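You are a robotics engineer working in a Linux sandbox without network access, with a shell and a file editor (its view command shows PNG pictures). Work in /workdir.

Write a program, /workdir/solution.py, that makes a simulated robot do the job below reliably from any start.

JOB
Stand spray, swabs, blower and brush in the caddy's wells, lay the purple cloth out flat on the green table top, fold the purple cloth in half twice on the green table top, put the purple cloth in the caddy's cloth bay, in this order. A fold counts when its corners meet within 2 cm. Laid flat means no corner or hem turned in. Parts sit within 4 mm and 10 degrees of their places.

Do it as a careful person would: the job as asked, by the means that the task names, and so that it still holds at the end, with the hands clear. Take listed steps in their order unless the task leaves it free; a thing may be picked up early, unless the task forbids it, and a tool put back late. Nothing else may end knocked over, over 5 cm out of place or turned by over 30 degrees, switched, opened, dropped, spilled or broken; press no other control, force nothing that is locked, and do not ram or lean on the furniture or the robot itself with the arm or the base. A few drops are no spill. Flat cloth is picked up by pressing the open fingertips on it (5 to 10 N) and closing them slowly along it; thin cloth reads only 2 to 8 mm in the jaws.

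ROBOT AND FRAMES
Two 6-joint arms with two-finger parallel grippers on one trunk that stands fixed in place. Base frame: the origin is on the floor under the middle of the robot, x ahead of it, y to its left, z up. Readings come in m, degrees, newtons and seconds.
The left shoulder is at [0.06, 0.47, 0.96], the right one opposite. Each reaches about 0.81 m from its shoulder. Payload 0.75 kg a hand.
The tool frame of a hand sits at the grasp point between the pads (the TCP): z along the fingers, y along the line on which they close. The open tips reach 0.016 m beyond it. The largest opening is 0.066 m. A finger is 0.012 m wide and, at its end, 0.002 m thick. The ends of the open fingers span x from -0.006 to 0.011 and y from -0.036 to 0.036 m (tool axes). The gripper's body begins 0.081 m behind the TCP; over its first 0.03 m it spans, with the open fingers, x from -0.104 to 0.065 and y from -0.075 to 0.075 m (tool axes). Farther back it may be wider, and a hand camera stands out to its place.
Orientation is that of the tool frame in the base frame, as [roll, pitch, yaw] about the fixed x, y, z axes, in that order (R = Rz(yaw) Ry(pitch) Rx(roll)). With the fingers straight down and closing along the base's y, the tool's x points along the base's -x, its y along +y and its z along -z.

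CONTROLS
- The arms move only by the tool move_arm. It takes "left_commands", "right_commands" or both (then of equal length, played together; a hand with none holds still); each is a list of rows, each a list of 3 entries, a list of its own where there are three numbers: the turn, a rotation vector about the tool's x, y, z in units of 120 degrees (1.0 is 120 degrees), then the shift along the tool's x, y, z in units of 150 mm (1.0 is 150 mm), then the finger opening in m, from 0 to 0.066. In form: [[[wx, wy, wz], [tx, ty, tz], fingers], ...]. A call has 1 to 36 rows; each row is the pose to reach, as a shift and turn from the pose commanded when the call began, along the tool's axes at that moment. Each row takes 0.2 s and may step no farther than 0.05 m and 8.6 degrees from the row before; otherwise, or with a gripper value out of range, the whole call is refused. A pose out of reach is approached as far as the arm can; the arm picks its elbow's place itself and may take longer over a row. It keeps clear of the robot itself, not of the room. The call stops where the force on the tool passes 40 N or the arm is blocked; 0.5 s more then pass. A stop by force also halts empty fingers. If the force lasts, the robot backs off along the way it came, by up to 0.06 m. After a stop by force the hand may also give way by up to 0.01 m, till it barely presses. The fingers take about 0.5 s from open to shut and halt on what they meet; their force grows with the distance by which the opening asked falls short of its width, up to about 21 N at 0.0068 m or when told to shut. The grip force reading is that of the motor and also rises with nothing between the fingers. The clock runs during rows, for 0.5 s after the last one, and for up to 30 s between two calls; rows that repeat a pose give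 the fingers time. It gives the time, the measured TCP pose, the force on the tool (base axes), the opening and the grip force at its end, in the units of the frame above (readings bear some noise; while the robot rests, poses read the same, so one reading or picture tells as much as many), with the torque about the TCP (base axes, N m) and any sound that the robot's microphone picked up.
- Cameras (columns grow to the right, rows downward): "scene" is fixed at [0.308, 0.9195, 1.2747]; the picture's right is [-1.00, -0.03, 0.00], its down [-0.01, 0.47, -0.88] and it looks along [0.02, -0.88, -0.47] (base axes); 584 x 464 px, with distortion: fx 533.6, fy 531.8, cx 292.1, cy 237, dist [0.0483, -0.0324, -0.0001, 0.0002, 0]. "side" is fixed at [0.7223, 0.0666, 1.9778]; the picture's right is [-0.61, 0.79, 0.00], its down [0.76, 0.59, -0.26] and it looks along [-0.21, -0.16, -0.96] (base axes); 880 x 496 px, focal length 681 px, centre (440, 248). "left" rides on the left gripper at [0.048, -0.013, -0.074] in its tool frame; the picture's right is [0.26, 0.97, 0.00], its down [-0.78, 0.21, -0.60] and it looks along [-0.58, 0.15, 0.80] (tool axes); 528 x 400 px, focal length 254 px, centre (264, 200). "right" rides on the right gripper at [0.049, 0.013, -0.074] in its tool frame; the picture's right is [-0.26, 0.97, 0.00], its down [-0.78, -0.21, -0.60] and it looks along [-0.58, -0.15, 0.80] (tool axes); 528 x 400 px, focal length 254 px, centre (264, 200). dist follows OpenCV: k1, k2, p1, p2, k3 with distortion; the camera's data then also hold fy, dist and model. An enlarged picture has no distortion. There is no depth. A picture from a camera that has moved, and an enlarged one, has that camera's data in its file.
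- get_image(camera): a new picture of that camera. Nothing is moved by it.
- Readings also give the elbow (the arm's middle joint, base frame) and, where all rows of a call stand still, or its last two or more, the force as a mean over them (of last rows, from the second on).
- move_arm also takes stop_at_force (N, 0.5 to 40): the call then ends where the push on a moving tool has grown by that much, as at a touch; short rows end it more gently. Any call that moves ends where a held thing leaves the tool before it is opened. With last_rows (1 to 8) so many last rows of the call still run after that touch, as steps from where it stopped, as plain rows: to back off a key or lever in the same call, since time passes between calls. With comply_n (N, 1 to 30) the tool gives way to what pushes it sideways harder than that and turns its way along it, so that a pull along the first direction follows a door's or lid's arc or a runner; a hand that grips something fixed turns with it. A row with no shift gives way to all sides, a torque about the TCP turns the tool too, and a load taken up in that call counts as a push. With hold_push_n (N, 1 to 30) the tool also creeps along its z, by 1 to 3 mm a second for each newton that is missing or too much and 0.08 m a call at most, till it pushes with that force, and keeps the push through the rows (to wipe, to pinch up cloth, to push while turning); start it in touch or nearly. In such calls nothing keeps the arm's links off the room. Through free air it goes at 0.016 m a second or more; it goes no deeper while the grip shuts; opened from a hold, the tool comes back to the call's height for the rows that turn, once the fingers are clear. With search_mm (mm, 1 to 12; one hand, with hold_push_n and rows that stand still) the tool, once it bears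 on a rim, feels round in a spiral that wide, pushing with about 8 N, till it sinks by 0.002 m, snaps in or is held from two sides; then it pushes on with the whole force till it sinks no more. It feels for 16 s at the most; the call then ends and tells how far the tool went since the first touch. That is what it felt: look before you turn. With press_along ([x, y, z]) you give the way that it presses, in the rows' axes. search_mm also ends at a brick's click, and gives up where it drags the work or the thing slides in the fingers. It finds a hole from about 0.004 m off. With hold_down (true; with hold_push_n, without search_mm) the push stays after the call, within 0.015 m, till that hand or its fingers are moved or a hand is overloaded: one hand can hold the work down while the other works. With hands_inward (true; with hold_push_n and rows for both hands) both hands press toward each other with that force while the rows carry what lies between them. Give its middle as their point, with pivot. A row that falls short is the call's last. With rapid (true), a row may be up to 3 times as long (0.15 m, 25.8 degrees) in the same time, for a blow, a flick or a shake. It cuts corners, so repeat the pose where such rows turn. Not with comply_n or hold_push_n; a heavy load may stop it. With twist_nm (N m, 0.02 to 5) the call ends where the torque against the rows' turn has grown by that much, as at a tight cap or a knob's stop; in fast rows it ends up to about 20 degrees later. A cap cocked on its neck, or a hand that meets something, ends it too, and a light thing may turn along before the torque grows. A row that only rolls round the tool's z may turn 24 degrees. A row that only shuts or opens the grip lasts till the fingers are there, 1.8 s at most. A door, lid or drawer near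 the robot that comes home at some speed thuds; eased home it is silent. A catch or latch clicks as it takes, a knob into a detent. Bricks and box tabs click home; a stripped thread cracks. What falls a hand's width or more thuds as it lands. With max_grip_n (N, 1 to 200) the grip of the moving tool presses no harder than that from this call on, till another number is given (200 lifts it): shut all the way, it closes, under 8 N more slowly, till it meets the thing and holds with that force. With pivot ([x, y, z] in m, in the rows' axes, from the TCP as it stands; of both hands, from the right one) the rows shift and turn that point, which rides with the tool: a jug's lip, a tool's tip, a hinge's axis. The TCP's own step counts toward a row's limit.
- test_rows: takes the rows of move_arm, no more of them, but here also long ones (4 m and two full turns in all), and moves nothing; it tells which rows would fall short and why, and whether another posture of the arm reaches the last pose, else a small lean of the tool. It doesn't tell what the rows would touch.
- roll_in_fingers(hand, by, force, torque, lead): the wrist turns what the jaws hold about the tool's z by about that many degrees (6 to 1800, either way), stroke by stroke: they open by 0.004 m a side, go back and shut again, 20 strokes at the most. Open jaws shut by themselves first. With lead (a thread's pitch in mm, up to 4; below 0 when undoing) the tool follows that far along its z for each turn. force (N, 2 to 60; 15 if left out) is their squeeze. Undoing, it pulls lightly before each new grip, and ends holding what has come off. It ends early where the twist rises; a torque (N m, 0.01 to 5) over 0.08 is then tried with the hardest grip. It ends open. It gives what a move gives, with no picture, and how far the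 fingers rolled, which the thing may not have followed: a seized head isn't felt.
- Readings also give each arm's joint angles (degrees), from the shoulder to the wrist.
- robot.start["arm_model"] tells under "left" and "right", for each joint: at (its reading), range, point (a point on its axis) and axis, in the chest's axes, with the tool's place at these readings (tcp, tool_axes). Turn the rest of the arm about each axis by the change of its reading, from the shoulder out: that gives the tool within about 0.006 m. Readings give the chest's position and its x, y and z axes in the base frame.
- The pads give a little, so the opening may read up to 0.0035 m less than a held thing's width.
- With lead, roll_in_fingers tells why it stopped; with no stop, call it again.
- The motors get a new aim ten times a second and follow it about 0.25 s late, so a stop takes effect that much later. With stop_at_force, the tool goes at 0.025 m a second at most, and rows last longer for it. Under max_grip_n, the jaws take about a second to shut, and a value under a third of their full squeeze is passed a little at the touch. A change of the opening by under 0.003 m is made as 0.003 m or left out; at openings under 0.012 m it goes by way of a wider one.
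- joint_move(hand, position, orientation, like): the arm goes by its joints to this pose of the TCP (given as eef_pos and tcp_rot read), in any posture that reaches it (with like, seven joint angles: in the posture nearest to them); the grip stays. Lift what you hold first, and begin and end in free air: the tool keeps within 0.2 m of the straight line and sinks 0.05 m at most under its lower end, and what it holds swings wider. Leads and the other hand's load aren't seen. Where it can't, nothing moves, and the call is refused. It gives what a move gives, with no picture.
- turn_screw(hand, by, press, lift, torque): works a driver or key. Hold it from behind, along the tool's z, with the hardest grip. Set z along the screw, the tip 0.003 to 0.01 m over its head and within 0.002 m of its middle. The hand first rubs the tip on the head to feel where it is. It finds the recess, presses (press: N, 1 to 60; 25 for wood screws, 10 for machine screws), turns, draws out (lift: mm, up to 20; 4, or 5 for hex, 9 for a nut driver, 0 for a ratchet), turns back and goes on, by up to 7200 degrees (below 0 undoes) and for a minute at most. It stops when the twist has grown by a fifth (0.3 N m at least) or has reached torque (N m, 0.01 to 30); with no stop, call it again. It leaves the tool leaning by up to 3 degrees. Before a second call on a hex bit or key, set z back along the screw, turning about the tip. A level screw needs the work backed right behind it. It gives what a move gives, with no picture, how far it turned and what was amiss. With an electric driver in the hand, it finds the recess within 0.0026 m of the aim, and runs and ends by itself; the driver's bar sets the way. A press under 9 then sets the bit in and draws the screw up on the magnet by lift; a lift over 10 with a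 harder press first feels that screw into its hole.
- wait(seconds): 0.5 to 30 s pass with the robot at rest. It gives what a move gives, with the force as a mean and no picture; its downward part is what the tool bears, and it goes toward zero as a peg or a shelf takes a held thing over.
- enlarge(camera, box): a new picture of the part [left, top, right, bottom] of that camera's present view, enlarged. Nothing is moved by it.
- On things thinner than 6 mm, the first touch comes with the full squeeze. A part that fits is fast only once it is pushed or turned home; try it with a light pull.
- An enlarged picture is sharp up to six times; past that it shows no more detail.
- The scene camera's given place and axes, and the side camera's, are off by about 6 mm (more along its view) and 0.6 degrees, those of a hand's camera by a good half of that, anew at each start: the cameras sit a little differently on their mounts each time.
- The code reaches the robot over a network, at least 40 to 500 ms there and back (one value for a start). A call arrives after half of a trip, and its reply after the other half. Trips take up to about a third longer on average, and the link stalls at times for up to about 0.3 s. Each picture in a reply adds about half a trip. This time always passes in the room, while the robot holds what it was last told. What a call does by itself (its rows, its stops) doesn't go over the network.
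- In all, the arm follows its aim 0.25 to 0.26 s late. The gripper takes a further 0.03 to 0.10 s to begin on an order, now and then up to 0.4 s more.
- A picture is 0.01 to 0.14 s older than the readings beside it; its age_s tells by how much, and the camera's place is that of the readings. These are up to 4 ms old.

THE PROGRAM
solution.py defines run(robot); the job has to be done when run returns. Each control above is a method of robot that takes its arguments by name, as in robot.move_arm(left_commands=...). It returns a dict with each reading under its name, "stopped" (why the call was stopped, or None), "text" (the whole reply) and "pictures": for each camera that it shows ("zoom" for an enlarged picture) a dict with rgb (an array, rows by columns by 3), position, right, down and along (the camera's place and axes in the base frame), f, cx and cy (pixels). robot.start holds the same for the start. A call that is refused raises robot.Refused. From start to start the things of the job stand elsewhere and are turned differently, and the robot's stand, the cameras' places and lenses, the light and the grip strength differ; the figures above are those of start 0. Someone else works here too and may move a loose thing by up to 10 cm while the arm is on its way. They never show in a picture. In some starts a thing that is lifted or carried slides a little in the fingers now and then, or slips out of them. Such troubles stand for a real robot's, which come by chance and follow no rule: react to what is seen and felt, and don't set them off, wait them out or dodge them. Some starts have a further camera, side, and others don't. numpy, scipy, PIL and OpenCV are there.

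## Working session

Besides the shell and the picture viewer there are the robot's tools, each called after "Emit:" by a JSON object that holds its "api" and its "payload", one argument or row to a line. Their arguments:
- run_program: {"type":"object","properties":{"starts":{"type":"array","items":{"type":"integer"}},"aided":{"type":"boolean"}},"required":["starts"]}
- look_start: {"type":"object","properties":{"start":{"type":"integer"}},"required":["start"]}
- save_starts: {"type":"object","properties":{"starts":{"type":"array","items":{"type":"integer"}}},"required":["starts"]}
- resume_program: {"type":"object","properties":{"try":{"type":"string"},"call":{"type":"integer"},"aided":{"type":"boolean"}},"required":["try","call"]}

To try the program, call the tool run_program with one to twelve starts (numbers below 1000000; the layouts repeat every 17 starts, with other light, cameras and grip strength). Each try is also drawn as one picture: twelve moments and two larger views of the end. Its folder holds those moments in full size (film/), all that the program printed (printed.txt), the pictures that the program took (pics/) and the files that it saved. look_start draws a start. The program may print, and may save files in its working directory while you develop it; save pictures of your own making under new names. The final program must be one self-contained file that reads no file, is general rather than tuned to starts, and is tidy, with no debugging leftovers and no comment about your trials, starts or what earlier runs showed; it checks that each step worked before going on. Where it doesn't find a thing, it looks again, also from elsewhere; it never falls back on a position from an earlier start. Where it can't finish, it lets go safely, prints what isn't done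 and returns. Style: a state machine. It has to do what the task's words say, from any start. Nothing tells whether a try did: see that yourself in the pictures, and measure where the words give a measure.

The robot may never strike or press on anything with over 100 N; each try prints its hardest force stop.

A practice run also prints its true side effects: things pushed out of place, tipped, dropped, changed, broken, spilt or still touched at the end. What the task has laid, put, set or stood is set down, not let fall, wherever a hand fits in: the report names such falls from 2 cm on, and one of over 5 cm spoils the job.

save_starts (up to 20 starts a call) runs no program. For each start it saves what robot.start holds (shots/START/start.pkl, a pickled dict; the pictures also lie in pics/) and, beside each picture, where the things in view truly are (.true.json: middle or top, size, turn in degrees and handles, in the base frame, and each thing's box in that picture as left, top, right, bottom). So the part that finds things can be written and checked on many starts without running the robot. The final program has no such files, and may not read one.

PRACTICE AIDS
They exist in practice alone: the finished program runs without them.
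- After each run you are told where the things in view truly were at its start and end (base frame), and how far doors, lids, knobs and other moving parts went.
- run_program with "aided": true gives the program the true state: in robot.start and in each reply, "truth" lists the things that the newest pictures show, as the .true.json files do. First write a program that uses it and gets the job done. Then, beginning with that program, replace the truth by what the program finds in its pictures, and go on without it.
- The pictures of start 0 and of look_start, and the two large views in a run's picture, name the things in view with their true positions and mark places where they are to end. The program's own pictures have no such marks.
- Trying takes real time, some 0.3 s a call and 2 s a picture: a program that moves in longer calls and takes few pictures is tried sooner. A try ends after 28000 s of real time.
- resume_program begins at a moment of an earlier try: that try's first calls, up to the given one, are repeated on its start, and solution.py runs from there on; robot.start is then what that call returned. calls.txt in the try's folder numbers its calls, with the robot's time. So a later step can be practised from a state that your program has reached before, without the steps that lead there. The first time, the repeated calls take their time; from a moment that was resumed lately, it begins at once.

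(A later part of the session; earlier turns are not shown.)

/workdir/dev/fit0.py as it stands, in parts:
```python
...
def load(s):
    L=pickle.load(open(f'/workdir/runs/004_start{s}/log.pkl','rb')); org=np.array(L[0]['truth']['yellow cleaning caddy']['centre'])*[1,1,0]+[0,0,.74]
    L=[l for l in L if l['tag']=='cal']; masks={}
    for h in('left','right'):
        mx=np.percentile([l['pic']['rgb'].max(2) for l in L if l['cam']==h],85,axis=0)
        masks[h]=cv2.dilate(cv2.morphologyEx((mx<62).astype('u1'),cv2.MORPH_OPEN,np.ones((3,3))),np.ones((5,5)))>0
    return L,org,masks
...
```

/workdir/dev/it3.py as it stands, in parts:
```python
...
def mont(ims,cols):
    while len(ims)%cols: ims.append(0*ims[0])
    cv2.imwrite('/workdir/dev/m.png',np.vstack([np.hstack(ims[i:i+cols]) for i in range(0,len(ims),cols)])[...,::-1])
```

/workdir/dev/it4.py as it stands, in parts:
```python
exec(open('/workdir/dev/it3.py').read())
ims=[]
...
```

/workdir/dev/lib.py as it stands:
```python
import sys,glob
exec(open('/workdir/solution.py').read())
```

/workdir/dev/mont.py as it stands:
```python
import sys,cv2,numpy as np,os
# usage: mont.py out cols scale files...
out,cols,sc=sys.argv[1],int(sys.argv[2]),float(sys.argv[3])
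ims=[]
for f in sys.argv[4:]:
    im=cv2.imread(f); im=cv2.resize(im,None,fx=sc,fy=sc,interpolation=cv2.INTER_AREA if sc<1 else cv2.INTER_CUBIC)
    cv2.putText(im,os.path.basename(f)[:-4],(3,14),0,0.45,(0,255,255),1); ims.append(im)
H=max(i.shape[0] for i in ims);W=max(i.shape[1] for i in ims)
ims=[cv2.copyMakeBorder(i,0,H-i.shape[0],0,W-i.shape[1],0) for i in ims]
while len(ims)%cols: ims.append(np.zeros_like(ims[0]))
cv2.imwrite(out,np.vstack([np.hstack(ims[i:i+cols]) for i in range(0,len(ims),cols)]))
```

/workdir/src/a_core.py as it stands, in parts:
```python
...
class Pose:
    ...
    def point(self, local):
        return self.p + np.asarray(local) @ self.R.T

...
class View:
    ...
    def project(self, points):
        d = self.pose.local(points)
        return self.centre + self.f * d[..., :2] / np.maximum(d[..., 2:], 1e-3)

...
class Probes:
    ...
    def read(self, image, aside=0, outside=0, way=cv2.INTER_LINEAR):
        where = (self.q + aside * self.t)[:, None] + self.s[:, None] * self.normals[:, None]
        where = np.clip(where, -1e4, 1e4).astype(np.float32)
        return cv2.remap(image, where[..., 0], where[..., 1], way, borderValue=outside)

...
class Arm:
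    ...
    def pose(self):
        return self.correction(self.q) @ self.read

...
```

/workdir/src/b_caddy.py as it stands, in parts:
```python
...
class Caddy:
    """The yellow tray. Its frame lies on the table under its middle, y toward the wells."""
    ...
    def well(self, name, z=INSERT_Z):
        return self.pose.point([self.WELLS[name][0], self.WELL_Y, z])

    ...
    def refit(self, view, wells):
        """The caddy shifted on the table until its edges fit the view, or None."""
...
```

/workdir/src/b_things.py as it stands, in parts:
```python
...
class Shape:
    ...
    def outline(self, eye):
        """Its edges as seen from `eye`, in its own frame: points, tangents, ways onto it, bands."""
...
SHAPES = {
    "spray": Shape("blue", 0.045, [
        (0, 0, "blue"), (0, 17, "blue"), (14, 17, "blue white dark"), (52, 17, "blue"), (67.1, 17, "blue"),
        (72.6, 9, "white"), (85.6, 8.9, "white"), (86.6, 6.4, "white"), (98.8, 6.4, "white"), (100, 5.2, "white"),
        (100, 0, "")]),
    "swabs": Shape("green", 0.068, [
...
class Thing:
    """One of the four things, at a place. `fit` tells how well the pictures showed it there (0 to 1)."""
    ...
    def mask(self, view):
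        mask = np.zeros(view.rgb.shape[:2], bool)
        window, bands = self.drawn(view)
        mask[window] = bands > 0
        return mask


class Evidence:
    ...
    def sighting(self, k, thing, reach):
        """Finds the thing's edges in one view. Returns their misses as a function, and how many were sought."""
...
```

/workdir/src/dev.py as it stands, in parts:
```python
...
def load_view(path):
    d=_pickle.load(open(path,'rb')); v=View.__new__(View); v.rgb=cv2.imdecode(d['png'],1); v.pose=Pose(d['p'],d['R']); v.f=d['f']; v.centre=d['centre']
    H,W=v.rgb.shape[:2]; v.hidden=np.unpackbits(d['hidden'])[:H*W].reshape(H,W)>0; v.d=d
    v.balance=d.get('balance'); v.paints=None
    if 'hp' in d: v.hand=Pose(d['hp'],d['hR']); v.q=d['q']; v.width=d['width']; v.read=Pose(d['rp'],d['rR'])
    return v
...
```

```bash
cd /workdir; ls runs; cat dev/it3.py dev/vs.py dev/show.sh; ls dev; cat runs/024_start8/printed.txt | tail -60
```

```text
003_start0
004_start14
004_start3
004_start6
005_start7
005_start8
006_start7
006_start8
007_start3
008_start3
009_start3
010_start3
011_start3
012_start3
013_start3
014_start3
015_start3
016_start3
017_start3
018_start3
019_start3
020_start3
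021_start3
022_start3
023_start12
023_start4
023_start8
024_start12
024_start2
024_start8
__name__='x'; exec(open('/workdir/dev/it2.py').read())
import time
def lv(f):
    v=load_view(f)
    if v.balance.mean()>.5: v.balance=np.float32(v.balance/365)
    return v
def overlay(v,th,zoom=2.2,size=420):
    P=th.shape.outline(th.pose.local(v.pose.p))[0]; q=v.project(th.pose.point(P)); c=(np.clip(q,0,[528,400]).min(0)+np.clip(q,0,[528,400]).max(0))/2
    zoom=min(6,size/(np.ptp(np.clip(q,0,[528,400]),axis=0).max()+24))
    im=cv2.warpAffine(np.clip(v.rgb*v.balance*500,0,255).astype('u1'),np.array([[zoom,0,size/2-zoom*c[0]],[0,zoom,size/2-zoom*c[1]]]),(size,size),flags=cv2.INTER_CUBIC)
    for p in (q-c)*zoom+size/2: cv2.circle(im,tuple(int(t) for t in np.clip(p,-9,999).round()),1,(255,255,0),-1)
    return im
def mont(ims,cols):
    while len(ims)%cols: ims.append(0*ims[0])
    cv2.imwrite('/workdir/dev/m.png',np.vstack([np.hstack(ims[i:i+cols]) for i in range(0,len(ims),cols)])[...,::-1])
import sys; exec(open('/workdir/dev/lib.py').read())
# vs.py run cols scale pattern...
run,cols,sc=sys.argv[1],int(sys.argv[2]),float(sys.argv[3]); import re
fs=[f for f in sorted(glob.glob(f'/workdir/runs/{run}/v*.pkl')) if any(re.search(p,f.split('/')[-1]) for p in sys.argv[4:])]
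ims=[]
for f in fs:
    im=cv2.resize(load_view(f).rgb,None,fx=sc,fy=sc,interpolation=cv2.INTER_AREA)[...,::-1].copy(); cv2.putText(im,f.split('/')[-1][:-4],(3,im.shape[0]-6),0,.45,(0,255,255),1); ims.append(im)
H=max(i.shape[0] for i in ims);W=max(i.shape[1] for i in ims)
ims=[cv2.copyMakeBorder(i,0,H-i.shape[0],0,W-i.shape[1],0) for i in ims]
while len(ims)%cols: ims.append(0*ims[0])
cv2.imwrite('/workdir/dev/m.png',np.vstack([np.hstack(ims[i:i+cols]) for i in range(0,len(ims),cols)]))
#!/bin/bash
# show.sh run_dir cols scale [glob]
python3 /workdir/dev/mont.py /workdir/dev/m.png $2 $3 $(ls /workdir/runs/$1/${4:-d*}.png)
arm0.py
bundle.py
cad0.py
cal.pkl
explib.py
fing.py
fing2.py
fit0.py
fit1.py
fit2.py
it1.py
it2.py
it3.py
it4.py
lib.py
m.png
m2.png
m_scene.png
m_side.png
mont.py
prof.py
show.sh
truth.py
vs.py
   notice blower 0.47 [1 0 0]
   around (np.float64(0.41), array([-1.6, -0.4,  0.2]))
   held 0.52 [-1.2 -0.5 -2.8] [-0.143  0.002 -0.99 ] 0.0428
TROUBLE the blower cannot be stood there {'name': 'red dust blower', 'centre': [0.383, 0.308, 0.794], 'size': [0.049, 0.047, 0.108], 'yaw': 47.0, 'tilt': 0, 'foot_top_z': [0.74, 0.848]}
blower call 136 t 206.2
   notice blower 0.43 [1 1 0]
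   grasp yaw -27 lean 10
   notice blower 0.42 [1 1 0]
   around (np.float64(0.42), array([-2.3,  1.3, -1.9]))
   held 0.47 [ 4.1 -0.6 -0.7] [-0.148 -0.005 -0.989] 0.0436
   held 0.53 [ 4.1 -0.6 -0.7] [-0.148 -0.005 -0.989] 0.0436
   held 0.58 [ 4.1 -0.6 -0.7] [-0.148 -0.005 -0.989] 0.0436
   seat True [-5.7  0.3 34. ] 0.7 true [-6 -1 33] 2
   held 0.62 [ 4.4 -0.5 -0.7] [-0.152 -0.006 -0.988] 0.0435
   seat True [1.9 0.3 6.8] 0.2 true [ 2 -1  6] 1
   held 0.56 [ 4.5 -0.5 -0.9] [-0.152 -0.006 -0.988] 0.0435
   seat True [ 1.  -0.9  3.7] 0.3 true [ 1 -2  3] 1
   held 0.58 [ 4.4 -0.5 -0.8] [-0.153 -0.006 -0.988] 0.0435
   seat True [0.4 0.4 3.3] 0.0 true [ 0 -1  2] 1
   pressed [  1.   -0.6 -20.5] -17.2 true [  1  -1 -18] 0
   seated? 0.56 [-0.  -0.2  2.9] 0.7 true [  1  -1 -18] 0
brush call 160 t 239.4
   grasp yaw -58 lean 38
   notice brush 0.33 [ 0 -1  0]
   around (np.float64(0.24), array([-3.3, -1.9, -3. ]))
   held 0.33 [ 2.8 -0.2  0.9] [-0.603 -0.003 -0.798] 0.0198
   held 0.31 [ 7.3 -0.1  4.1] [-0.532 -0.007 -0.847] 0.0192
   held 0.35 [ 8.2 -0.2  2.9] [-0.532 -0.009 -0.846] 0.0192
   seat True [-5.8 -0.2 29.5] 4.7 true [-11   2  29] 4
   held 0.37 [ 9.3 -0.5  2.3] [-0.566 -0.002 -0.824] 0.0192
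   seat True [-0.1  2.5  4.1] 3.0 true [2 2 4] 2
   held 0.37 [ 8.1 -0.2  3. ] [-0.527 -0.01  -0.85 ] 0.0192
   seat False [ 9.7 -3.3  8.7] 3.6 true [ 5 -3  8] 2
   held 0.37 [ 8.  -0.2  3. ] [-0.524 -0.011 -0.852] 0.0192
   seat True [-4.5  0.9 -0.1] 0.2 true [-6  1  0] 2
   held 0.4 [ 9.4 -0.4  3.2] [-0.572 -0.    -0.82 ] 0.0192
   seat True [-2.8  2.4  3.8] 3.4 true [-1  1  5] 2
   held 0.36 [ 8.1 -0.2  2.9] [-0.527 -0.01  -0.85 ] 0.0192
   seat True [ 5.5 -3.4  8.6] 3.4 true [ 1 -4  8] 2
   held 0.37 [ 7.8 -0.1  3.8] [-0.53  -0.011 -0.848] 0.0192
   seat True [-3.8  2.1 -0.2] 0.7 true [-6  2  0] 2
   held 0.41 [ 8.8 -0.4  3.3] [-0.555 -0.005 -0.832] 0.0192
   seat True [-2.4  0.7  2.4] 1.7 true [-2 -1  3] 1
   held 0.35 [ 8.2 -0.2  2.9] [-0.531 -0.009 -0.847] 0.0192
   seat True [ 5.7 -3.   9.6] 2.3 true [ 2 -3  9] 1
   held 0.36 [ 7.9 -0.2  3. ] [-0.53  -0.01  -0.848] 0.0191
   seat True [-3.1  2.   1.4] 0.6 true [-4  2  1] 2
   held 0.39 [ 8.3 -0.3  2.8] [-0.536 -0.007 -0.844] 0.0191
   seat True [-1.6  1.8  2.2] 0.7 true [-2  1  2] 1
   held 0.38 [ 9.3 -0.5  2.4] [-0.555 -0.003 -0.832] 0.0191
   seat True [-1.6 -2.4  7.9] 0.9 true [-1 -4  8] 0
   held 0.34 [ 8.2 -0.2  2.9] [-0.531 -0.008 -0.847] 0.0191
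   seat True [ 4.6 -1.   4.3] 1.9 true [ 1 -1  4] 1
   held 0.35 [ 7.8 -0.1  3.7] [-0.53  -0.011 -0.848] 0.0191
   seat True [-2.4  1.7 -0.2] 0.4 true [-5  1  0] 1
TROUBLE the brush did not go into its well {'name': 'dusting brush', 'centre': [0.467, 0.274, 0.821], 'size': [0.029, 0.028, 0.106], 'yaw': -1.0, 'tilt': 1, 'foot_top_z': [0.767, 0.874]}
brush call 199 t 297.3
   notice brush 0.20 [ -4   0 -11]
NO GRASP
done call 202 t 301.9
```

```bash
cd /workdir; cat dev/it2.py dev/lib.py | head -40; grep -c "seat False" runs/024_start*/printed.txt; grep -c "seat True" runs/024_start*/printed.txt; cat runs/024_start2/printed.txt | cut -c1-150 | head -120
```

```text
exec(open('/workdir/dev/lib.py').read())
TN={'spray':'blue spray bottle','swabs':'white swab pot','blower':'red dust blower','brush':'dusting brush'}
def truth(v,n):
    t=v.d['truth'][TN[n]]; c=np.array(v.d['truth']['yellow cleaning caddy']['centre']); 
    return Thing(n,Caddy(*v.d['caddy']).pose.point(np.array(t['centre'])-[0,0,SHAPES[n].height/2]-[c[0],c[1],.74]))
if __name__=='__main__':
  for s in (8,12,4):
    fs=sorted(glob.glob(f'/workdir/runs/023_start{s}/v*.pkl')); o=[]
    for f in fs:
        v=load_view(f)
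        if v.d['arm']!='left': continue
        g=is_green(v.rgb)&(v.rgb.max(2)>60); o.append(int(np.median(v.rgb[g].sum(1))) if g.any() else 0)
    print(s,o)
    for n in SHAPES:
      for tag in ('hover','around'):
        v=load_view(glob.glob(f'/workdir/runs/023_start{s}/*{n}_{tag}.pkl')[0]); th=truth(v,n); w,b=th.drawn(v); f=(v.rgb*v.balance+2)[w]
        out=''
        for p in {tuple(p) for p in th.shape.paints if len(p)==1}:
            m=np.isin(b,[i+1 for i,q in enumerate(th.shape.paints) if tuple(q)==p]); m=ndimage.binary_erosion(m,iterations=3)
            if m.sum()>20:
                x=f[m]; t=x.sum(1); out+=' %s r%s g%s v%s'%(p[0],*[np.percentile(a,[15,50,85]).round(2) for a in (x[:,0]/t,x[:,1]/t,t/np.median(o))])
        print('  ',n,tag,out)
import sys,glob
exec(open('/workdir/solution.py').read())
runs/024_start12/printed.txt:4
runs/024_start2/printed.txt:12
runs/024_start8/printed.txt:1
runs/024_start12/printed.txt:12
runs/024_start2/printed.txt:13
runs/024_start8/printed.txt:32
calib 16 16 [0.5495 0.1954 0.0115] [array([-0.4598, -0.1071,  0.211 ,  0.158 ,  0.7376,  0.3335,  0.0392, -0.2531, -0.0354,  0.1858, -0.0178, -0.5579,
       [348., 173.]]), array([[172., 166.],
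       [355., 119.]])]
calib miss [0.1619 0.1662 0.2163 0.339  0.1776 0.1093 0.2121 0.1854 0.1814 0.1949 0.2869 0.1418 0.1869 0.1794 0.3001 0.3148]
table [ 0.328 -0.648] [0.856 0.432]
   notice swabs 0.48 [-1  1  0] | blower 0.42 [0 0 0] | brush 0.30 [ 1 -3  0]
   notice swabs 0.49 [0 0 0] | blower 0.46 [0 0 0]
   notice spray 0.55 [ 0 -2  0] | brush 0.21 [ 1 -2  0]
spray call 45 t 57.0
   grasp yaw -43 lean 20
   notice spray 0.50 [ 0 -1  0] | brush 0.32 [ 1 -1  0]
   around (np.float64(0.31), array([-4.8, -1.9, -2.8]))
   held 0.24 [ 4.2  0.4 -1.6] [-0.321  0.003 -0.947] 0.0325
   held 0.38 [6.2 0.1 3.6] [-0.344 -0.026 -0.938] 0.0342
   held 0.27 [7.3 0.3 3.7] [-0.351 -0.003 -0.936] 0.0323
   seat True [-7.3  1.4 24.1] 2.7 true [-5  2 24] 3
   held 0.26 [6.9 0.3 3.8] [-0.361 -0.002 -0.933] 0.0323
   seat True [3.5 0.7 8.9] 0.1 true [3 1 9] 0
   held 0.26 [7.2 0.4 3.7] [-0.353 -0.003 -0.936] 0.0323
   seat True [ 0.8 -0.6  4. ] 0.5 true [ 0 -1  4] 0
   held 0.3 [7.7 0.2 3.1] [-0.335 -0.012 -0.942] 0.0323
   seat True [-2.8  1.2  1.5] 0.8 true [-3  1  1] 1
   held 0.28 [7.5 0.3 3.5] [-0.346 -0.005 -0.938] 0.0323
   seat True [-0.6 -0.6  4.6] 0.7 true [ 0 -1  5] 2
   pressed [  4.2  -0.3 -22.6] -18.0 true [  3  -1 -18] 1
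   seated? 0.42 [ 0.2 -0.6  1.3] 0.3 true [  2  -1 -18] 0
swabs call 69 t 89.3
   grasp yaw -47 lean 10
   notice swabs 0.57 [ 0 -2  0] | blower 0.64 [ 0 -1  0] | brush 0.25 [ 2 -2  0]
   around (np.float64(0.23), array([-73.7, -42.6,   8.3]))
MOVED
   notice swabs 0.55 [ 1 -1  0] | blower 0.43 [ 0 -1  0] | brush 0.20 [ 3 -4  0]
swabs call 76 t 99.2
   grasp yaw -37 lean 10
   notice swabs 0.50 [ 1 -1  0] | brush 0.28 [ 2 -2  0]
   around (np.float64(0.24), array([-4.2, -0.7, -4.6]))
   held 0.43 [3.5 0.3 0.3] [-0.141  0.    -0.99 ] 0.0426
   held 0.43 [3.5 0.3 0.3] [-0.141  0.    -0.99 ] 0.0426
   held 0.36 [3.7 0.2 0.3] [-0.14 -0.   -0.99] 0.0426
   seat True [-6.8  3.2 32.6] 0.5 true [-5  3 33] 2
   held 0.36 [3.8 0.3 0.2] [-0.141 -0.001 -0.99 ] 0.0426
   seat True [1.3 0.9 3.8] 0.4 true [3 1 4] 2
   held 0.39 [3.8 0.2 0.2] [-0.141 -0.001 -0.99 ] 0.0426
   seat True [ 0.5 -0.4  0.3] 0.2 true [ 2 -1  1] 2
   pressed [ 1.4 -0.4 -7.1] -6.8 true [ 3 -1 -5] 1
   held 0.32 [3.3 0.6 0.4] [-0.131 -0.011 -0.991] 0.0426
   seat True [ 2.9  0.2 -5.9] 1.3 true [ 3 -1 -5] 1
   pressed [  1.4  -0.2 -12.3] -18.3 true [  1   0 -18] 1
   seated? 0.49 [ 1.5 -0.2  0.2] 5.5 true [  1   0 -18] 0
blower call 98 t 131.1
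   grasp yaw -32 lean 10
   notice blower 0.54 [-1 -3  0]
   around (np.float64(0.39), array([-1.9,  0.3, -2.5]))
   held 0.46 [-0.4  0.2 -2.1] [-0.141  0.001 -0.99 ] 0.045
TROUBLE the blower cannot be stood there {'name': 'red dust blower', 'centre': [0.392, 0.261, 0.794], 'size': [0.049, 0.047, 0.108], 'yaw': -163.0, 't
blower call 106 t 141.4
   notice blower 0.39 [ 0 -2  0] | brush 0.26 [ 4 -4  0]
   grasp yaw -32 lean 10
   notice blower 0.54 [ 0 -2  0]
   around (np.float64(0.38), array([-2.9, -0.6, -2.4]))
   held 0.5 [ 3.1  0.2 -1.2] [-0.147  0.002 -0.989] 0.0453
   held 0.5 [ 3.1  0.2 -1.2] [-0.147  0.002 -0.989] 0.0453
   held 0.54 [ 3.1  0.2 -1.1] [-0.15   0.001 -0.989] 0.0453
   seat True [-4.6  1.1 33.4] 0.7 true [-4  1 33] 2
   held 0.52 [ 3.1  0.2 -1. ] [-0.154  0.002 -0.988] 0.0453
   seat True [2.6 1.6 7.1] 0.3 true [3 1 7] 1
   held 0.56 [ 3.2  0.2 -1.1] [-0.154  0.001 -0.988] 0.0453
   seat True [ 0.6 -1.2  3.1] 0.3 true [ 0 -2  3] 1
   held 0.59 [ 3.2  0.2 -1.1] [-0.154  0.001 -0.988] 0.0453
   seat True [-0.7 -0.2  2.9] 0.2 true [-1 -1  2] 1
   pressed [  2.2  -0.1 -20.5] -17.7 true [  1  -1 -18] 1
   seated? 0.63 [-0.1 -0.5  2.2] 0.9 true [  0  -1 -18] 0
brush call 130 t 172.1
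   grasp yaw -52 lean 30
   notice brush 0.32 [ 4 -3  0]
   around (np.float64(0.33), array([-3.3,  0.7, -3.5]))
   held 0.35 [ 5.9  0.4 -0.7] [-0.476 -0.004 -0.88 ] 0.0195
   held 0.16 [20.7  2.1 36.7] [-0.33  -0.025 -0.944] 0.0158
   held 0.16 [14.7  1.4 25.6] [-0.207  0.008 -0.978] 0.0158
   seat False [13.8 -6.6  8.9] 16.2 true [-43 -98  10] 22
   held 0.47 [19.3 -0.8 20.4] [-0.117  0.026 -0.993] 0.0158
   seat False [-1.7 -3.4  9.3] 5.3 true [-41 -98  10] 6
   held 0.48 [19.4 -0.8 20.3] [-0.12   0.027 -0.992] 0.0158
   seat False [ 1.4 -0.7  4.1] 0.0 true [-33 -98   5] 0
   held 0.43 [19.5 -0.9 20.1] [-0.108  0.018 -0.994] 0.0158
   seat False [ 3.2 -0.   4.5] 1.0 true [-33 -98   5] 1
   held 0.41 [19.5 -1.  18.7] [-0.107  0.015 -0.994] 0.0158
   seat False [-1.3  0.8  5.3] 0.4 true [-36 -97   5] 0
   held 0.44 [19.3 -0.8 19.9] [-0.109  0.017 -0.994] 0.0158
   seat False [-1.3  0.1  3.2] 0.2 true [-36 -97   4] 1
   held 0.43 [19.4 -0.8 19.8] [-0.108  0.016 -0.994] 0.0158
   seat False [0.3 1.9 3.4] 0.4 true [-34 -96   4] 1
   held 0.44 [20.7 -0.6 19.8] [-0.138  0.015 -0.99 ] 0.0158
   seat False [-1.3 -0.3  2.8] 1.3 true [-35 -98   4] 1
   pressed [ 1.2 -0.6 -0. ] 2.7 true [-35 -99   4] 2
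   held 0.45 [20.5 -0.2 19.8] [-0.139  0.016 -0.99 ] 0.0158
   seat False [-8.5  1.9  9.9] 2.7 true [-41 -96  11] 2
   held 0.43 [20.6 -0.3 19.6] [-0.128  0.008 -0.992] 0.0157
   seat False [ 5.9 -0.2 14.2] 1.7 true [-30 -97  15] 1
   held 0.45 [20.5 -0.2 19.9] [-0.14   0.015 -0.99 ] 0.0157
   seat False [ 1.2 -1.4  7.5] 0.3 true [-34 -99   9] 0
   held 0.46 [20.5 -0.1 19.9] [-0.139  0.014 -0.99 ] 0.0157
   seat False [ 0.7 -0.4  4.8] 0.0 true [-34 -98   6] 0
   !! move_arm stopped in row 3 (left hand): it sank and bears again, or is held from two sides; the commanded pose is now th []
   pressed [  4.   -8.9 -26. ] -21.2 true [ -32 -106  -18] 2
   seated? 0.0 [0. 0. 0.] 0.0 true [ -33 -105  -18] 0
NOT SEATED
```

```bash
cd /workdir; cat runs/024_start12/printed.txt | cut -c1-130 | tail -n +5 | head -100; ls runs/024_start12/ | grep held | tr '\n' ' '
```

```text
table [ 0.228 -0.648] [0.752 0.428]
   notice spray 0.56 [ 0 -1  0] | swabs 0.34 [ 0 -1  0] | blower 0.23 [0 0 0]
   notice spray 0.70 [0 0 0] | blower 0.57 [0 0 0] | brush 0.30 [ 1 -1  0]
spray call 43 t 72.2
   grasp yaw -45 lean 10
   notice spray 0.59 [ 0 -1  0] | swabs 0.57 [-1 -2  0] | blower 0.51 [ 0 -1  0] | brush 0.38 [0 0 0]
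   around (np.float64(0.36), array([ 1.4, -0.4, -1.5]))
   held 0.45 [ 0.4  0.6 -2.4] [-0.157 -0.005 -0.988] 0.0327
TROUBLE the spray cannot be stood there {'name': 'blue spray bottle', 'centre': [0.26, 0.269, 0.79], 'size': [0.034, 0.034, 0.1], 
spray call 50 t 85.1
   notice spray 0.58 [0 0 0] | swabs 0.33 [ 0 -1  0] | blower 0.23 [0 0 0]
   grasp yaw -45 lean 10
   notice spray 0.62 [0 0 0] | swabs 0.56 [-1 -2  0] | blower 0.52 [ 0 -1  0] | brush 0.42 [0 0 0]
   around (np.float64(0.35), array([ 0.5,  0.5, -0.8]))
   held 0.45 [ 1.2  0.6 -1.3] [-0.159 -0.006 -0.987] 0.0327
   held 0.49 [ 1.1  0.6 -1.2] [-0.161 -0.004 -0.987] 0.0327
   held 0.42 [ 1.4  0.6 -0.8] [-0.164 -0.003 -0.986] 0.0327
   seat True [-5.3  1.5 31.9] 0.9 true [-4  2 31] 1
   held 0.42 [ 1.5  0.5 -0.9] [-0.16  -0.004 -0.987] 0.0327
   seat True [3.2 0.5 7.4] 0.4 true [3 1 7] 1
   held 0.46 [ 1.4  0.6 -0.8] [-0.162 -0.004 -0.987] 0.0327
   seat True [ 0.6 -0.4  3.6] 0.2 true [ 1 -1  3] 1
   pressed [  0.9  -0.1 -21.8] -18.2 true [  1  -1 -18] 0
   seated? 0.51 [ 0.  -0.4  1.7] 0.3 true [  1  -1 -18] 0
swabs call 71 t 121.4
   grasp yaw -16 lean 10
   notice swabs 0.34 [ 0 -2  0] | blower 0.47 [ 1 -2  0]
   around None
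MOVED
   notice swabs 0.38 [-1 -1  0] | blower 0.46 [ 1 -2  0]
swabs call 78 t 133.2
   grasp yaw -16 lean 10
   notice swabs 0.35 [ 0 -1  0] | blower 0.42 [ 1 -2  0]
   around None
MOVED
   notice swabs 0.38 [-1 -1  0] | blower 0.44 [ 0 -1  0]
swabs call 85 t 144.6
   grasp yaw -16 lean 10
   notice swabs 0.38 [ 0 -1  0] | blower 0.34 [ 1 -2  0]
   around None
MOVED
   notice swabs 0.35 [-1 -1  0] | blower 0.39 [ 1 -2  0]
swabs call 92 t 155.9
   grasp yaw -16 lean 10
   notice swabs 0.36 [ 0 -1  0] | blower 0.44 [ 1 -2  0]
   around (np.float64(0.2), array([ 1. , -1.6, -0.5]))
   held 0.28 [ 2.1  0.7 -0.9] [-0.144  0.002 -0.99 ] 0.0422
   held 0.29 [ 2.2  0.7 -0.9] [-0.143  0.003 -0.99 ] 0.0422
   held 0.32 [ 2.2  0.6 -0.9] [-0.146  0.001 -0.989] 0.0422
   seat False [-3.2  2.7 32. ] 0.9 true [-2  3 32] 2
   held 0.29 [ 2.   0.7 -0.4] [-0.15   0.    -0.989] 0.0422
   seat True [ 2.9 -0.2  6.5] 0.3 true [ 3 -1  7] 1
   held 0.29 [ 2.2  0.6 -0.9] [-0.147  0.001 -0.989] 0.0422
   seat False [-1.2  1.1  4. ] 0.2 true [0 1 4] 2
   held 0.31 [ 2.   0.6 -0.4] [-0.15  -0.    -0.989] 0.0422
   seat False [-0.8  0.4  2.9] 0.3 true [0 1 3] 2
   pressed [  1.7  -0.5 -20.8] -17.9 true [  1  -1 -18] 1
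   seated? 0.43 [ 0.4 -0.3 -0.1] 4.3 true [  1   1 -18] 0
blower call 113 t 192.7
   grasp yaw -19 lean 10
   notice blower 0.55 [0 0 0]
   around (np.float64(0.38), array([ 3.3,  0.6, -1.5]))
   held 0.6 [ 3.6  0.6 -2.3] [-0.166 -0.005 -0.986] 0.0449
TROUBLE the blower cannot be stood there {'name': 'red dust blower', 'centre': [0.296, 0.2, 0.794], 'size': [0.049, 0.047, 0.108],
blower call 120 t 205.2
   notice blower 0.47 [ 0 -2  0]
   grasp yaw -18 lean 10
   notice blower 0.58 [ 0 -1  0]
   around (np.float64(0.39), array([ 0. ,  1.5, -0.8]))
   held 0.59 [ 1.8  0.6 -2.2] [-0.147 -0.003 -0.989] 0.0449
TROUBLE the blower cannot be stood there {'name': 'red dust blower', 'centre': [0.296, 0.202, 0.794], 'size': [0.049, 0.047, 0.108
blower call 130 t 220.7
   notice blower 0.53 [ 1 -1  0]
   grasp yaw -18 lean 10
   notice blower 0.63 [ 0 -1  0]
   around (np.float64(0.33), array([-0.6,  1.3, -0.9]))
   held 0.57 [ 2.   0.6 -2.4] [-0.146 -0.004 -0.989] 0.0446
TROUBLE the blower cannot be stood there {'name': 'red dust blower', 'centre': [0.297, 0.204, 0.794], 'size': [0.049, 0.047, 0.108
blower call 140 t 236.4
   notice blower 0.44 [ 1 -2  0]
   grasp yaw -33 lean 10
   notice blower 0.62 [ 1 -1  0] | brush 0.47 [0 0 0]
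   around (np.float64(0.35), array([-2. ,  0. , -1.3]))
   held 0.57 [ 3.1  0.3 -1.2] [-0.149 -0.    -0.989] 0.0446
   held 0.64 [ 3.1  0.3 -1.2] [-0.149 -0.001 -0.989] 0.0446
   held 0.63 [ 3.1  0.3 -1.2] [-0.151 -0.001 -0.989] 0.0442
   seat True [-3.6  0.3 35.2] 0.5 true [-2  1 34] 2
   held 0.66 [ 3.1  0.3 -1.2] [-0.151 -0.001 -0.989] 0.0442
   seat True [ 3.7 -0.3  6.5] 0.2 true [ 4 -1  5] 1
   held 0.62 [ 3.1  0.3 -1.2] [-0.151 -0.001 -0.989] 0.0442
   seat False [-0.1  0.4  3.4] 0.2 true [1 1 2] 1
   pressed [  0.4  -0.1 -18.5] -15.1 true [  1   1 -16] 1
   seated? 0.65 [-1.6  0.4  2.4] 0.9 true [  0   1 -18] 0
brush call 162 t 272.2
   grasp yaw -54 lean 10
   notice brush 0.35 [1 0 0]
   around (np.float64(0.39), array([-2.4, -1.9, -2.6]))
   held 0.4 [3.2 0.6 0.3] [-0.152  0.004 -0.988] 0.0205
   held 0.47 [3.3 0.6 0. ] [-0.151  0.001 -0.989] 0.0205
   held 0.43 [ 3.6  0.4 -0.4] [-0.151 -0.003 -0.989] 0.0205
v023_held.pkl v027_held.pkl v028_held.pkl v029_held.pkl v030_held.pkl v031_held.pkl v044_held.pkl v045_held.pkl v046_held.pkl v047_held.pkl v048_held.pkl v049_held.pkl v053_held.pkl v057_held.pkl v061_held.pkl v065_held.pkl v066_held.pkl v067_held.pkl v068_held.pkl v069_held.pkl v073_held.pkl v074_held.pkl v075_held.pkl v076_held.pkl v077_held.pkl v078_held.pkl v079_held.pkl v080_held.pkl 
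```

```bash
cd /workdir; cat > dev/it5.py <<'E'
exec(open('/workdir/dev/it3.py').read())
ims=[]
for n in (46,47,48,49,69,78):
    v=load_view(f'/workdir/runs/024_start12/v{n:03d}_held.pkl'); th=Thing(*v.d['thing']); cad=Caddy(*v.d['caddy'])
    hid=v.hidden.copy()
    S=_pickle.load(open('/workdir/runs/024_start12/state.pkl','rb')); f=np.uint8(np.unpackbits(S['fingers']['left'])[:400*528].reshape(400,528))
    cv2.fillConvexPoly(f,cv2.convexHull(cv2.findNonZero(f)),1)
    names=list(SHAPES); seated=names[:names.index(th.name)]
    v.hidden=(f>0)|ndimage.binary_dilation(th.mask(v),iterations=2)
    for s in seated: v.hidden|=ndimage.binary_dilation(Thing(s,cad.well(s,.004)).mask(v),iterations=3)
    wells=[s for s in names if s not in seated]
    im=v.rgb.copy(); im[v.hidden]//=2
    for r in (12,7,4,2):
        m=cad.sighting(v,r,wells); e=m(v,cad); print(n,r,len(e),np.median(abs(e)).round(2),end=' | ')
    print(cad.refit(v,wells) is not None)
    P=cad.outline(v.pose.p,wells)[0]
    for p in v.project(cad.pose.point(P)): cv2.circle(im,tuple(int(t) for t in np.clip(p,-9,999).round()),1,(255,0,255),-1)
    ims.append(im[:260])
mont(ims,2)
E
python3 dev/it5.py
```

```text
46 12 18 0.58 | 46 7 26 0.61 | 46 4 28 0.63 | 46 2 31 0.9 | False
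47 12 26 1.01 | 47 7 30 1.14 | 47 4 33 1.13 | 47 2 31 1.09 | True
48 12 18 0.24 | 48 7 21 0.23 | 48 4 23 0.25 | 48 2 15 0.14 | False
49 12 20 0.33 | 49 7 23 0.38 | 49 4 23 0.38 | 49 2 18 0.32 | False
69 12 19 0.77 | 69 7 21 0.77 | 69 4 22 0.77 | 69 2 15 0.37 | False
78 12 63 0.88 | 78 7 63 0.88 | 78 4 63 0.88 | 78 2 36 0.36 | True
```

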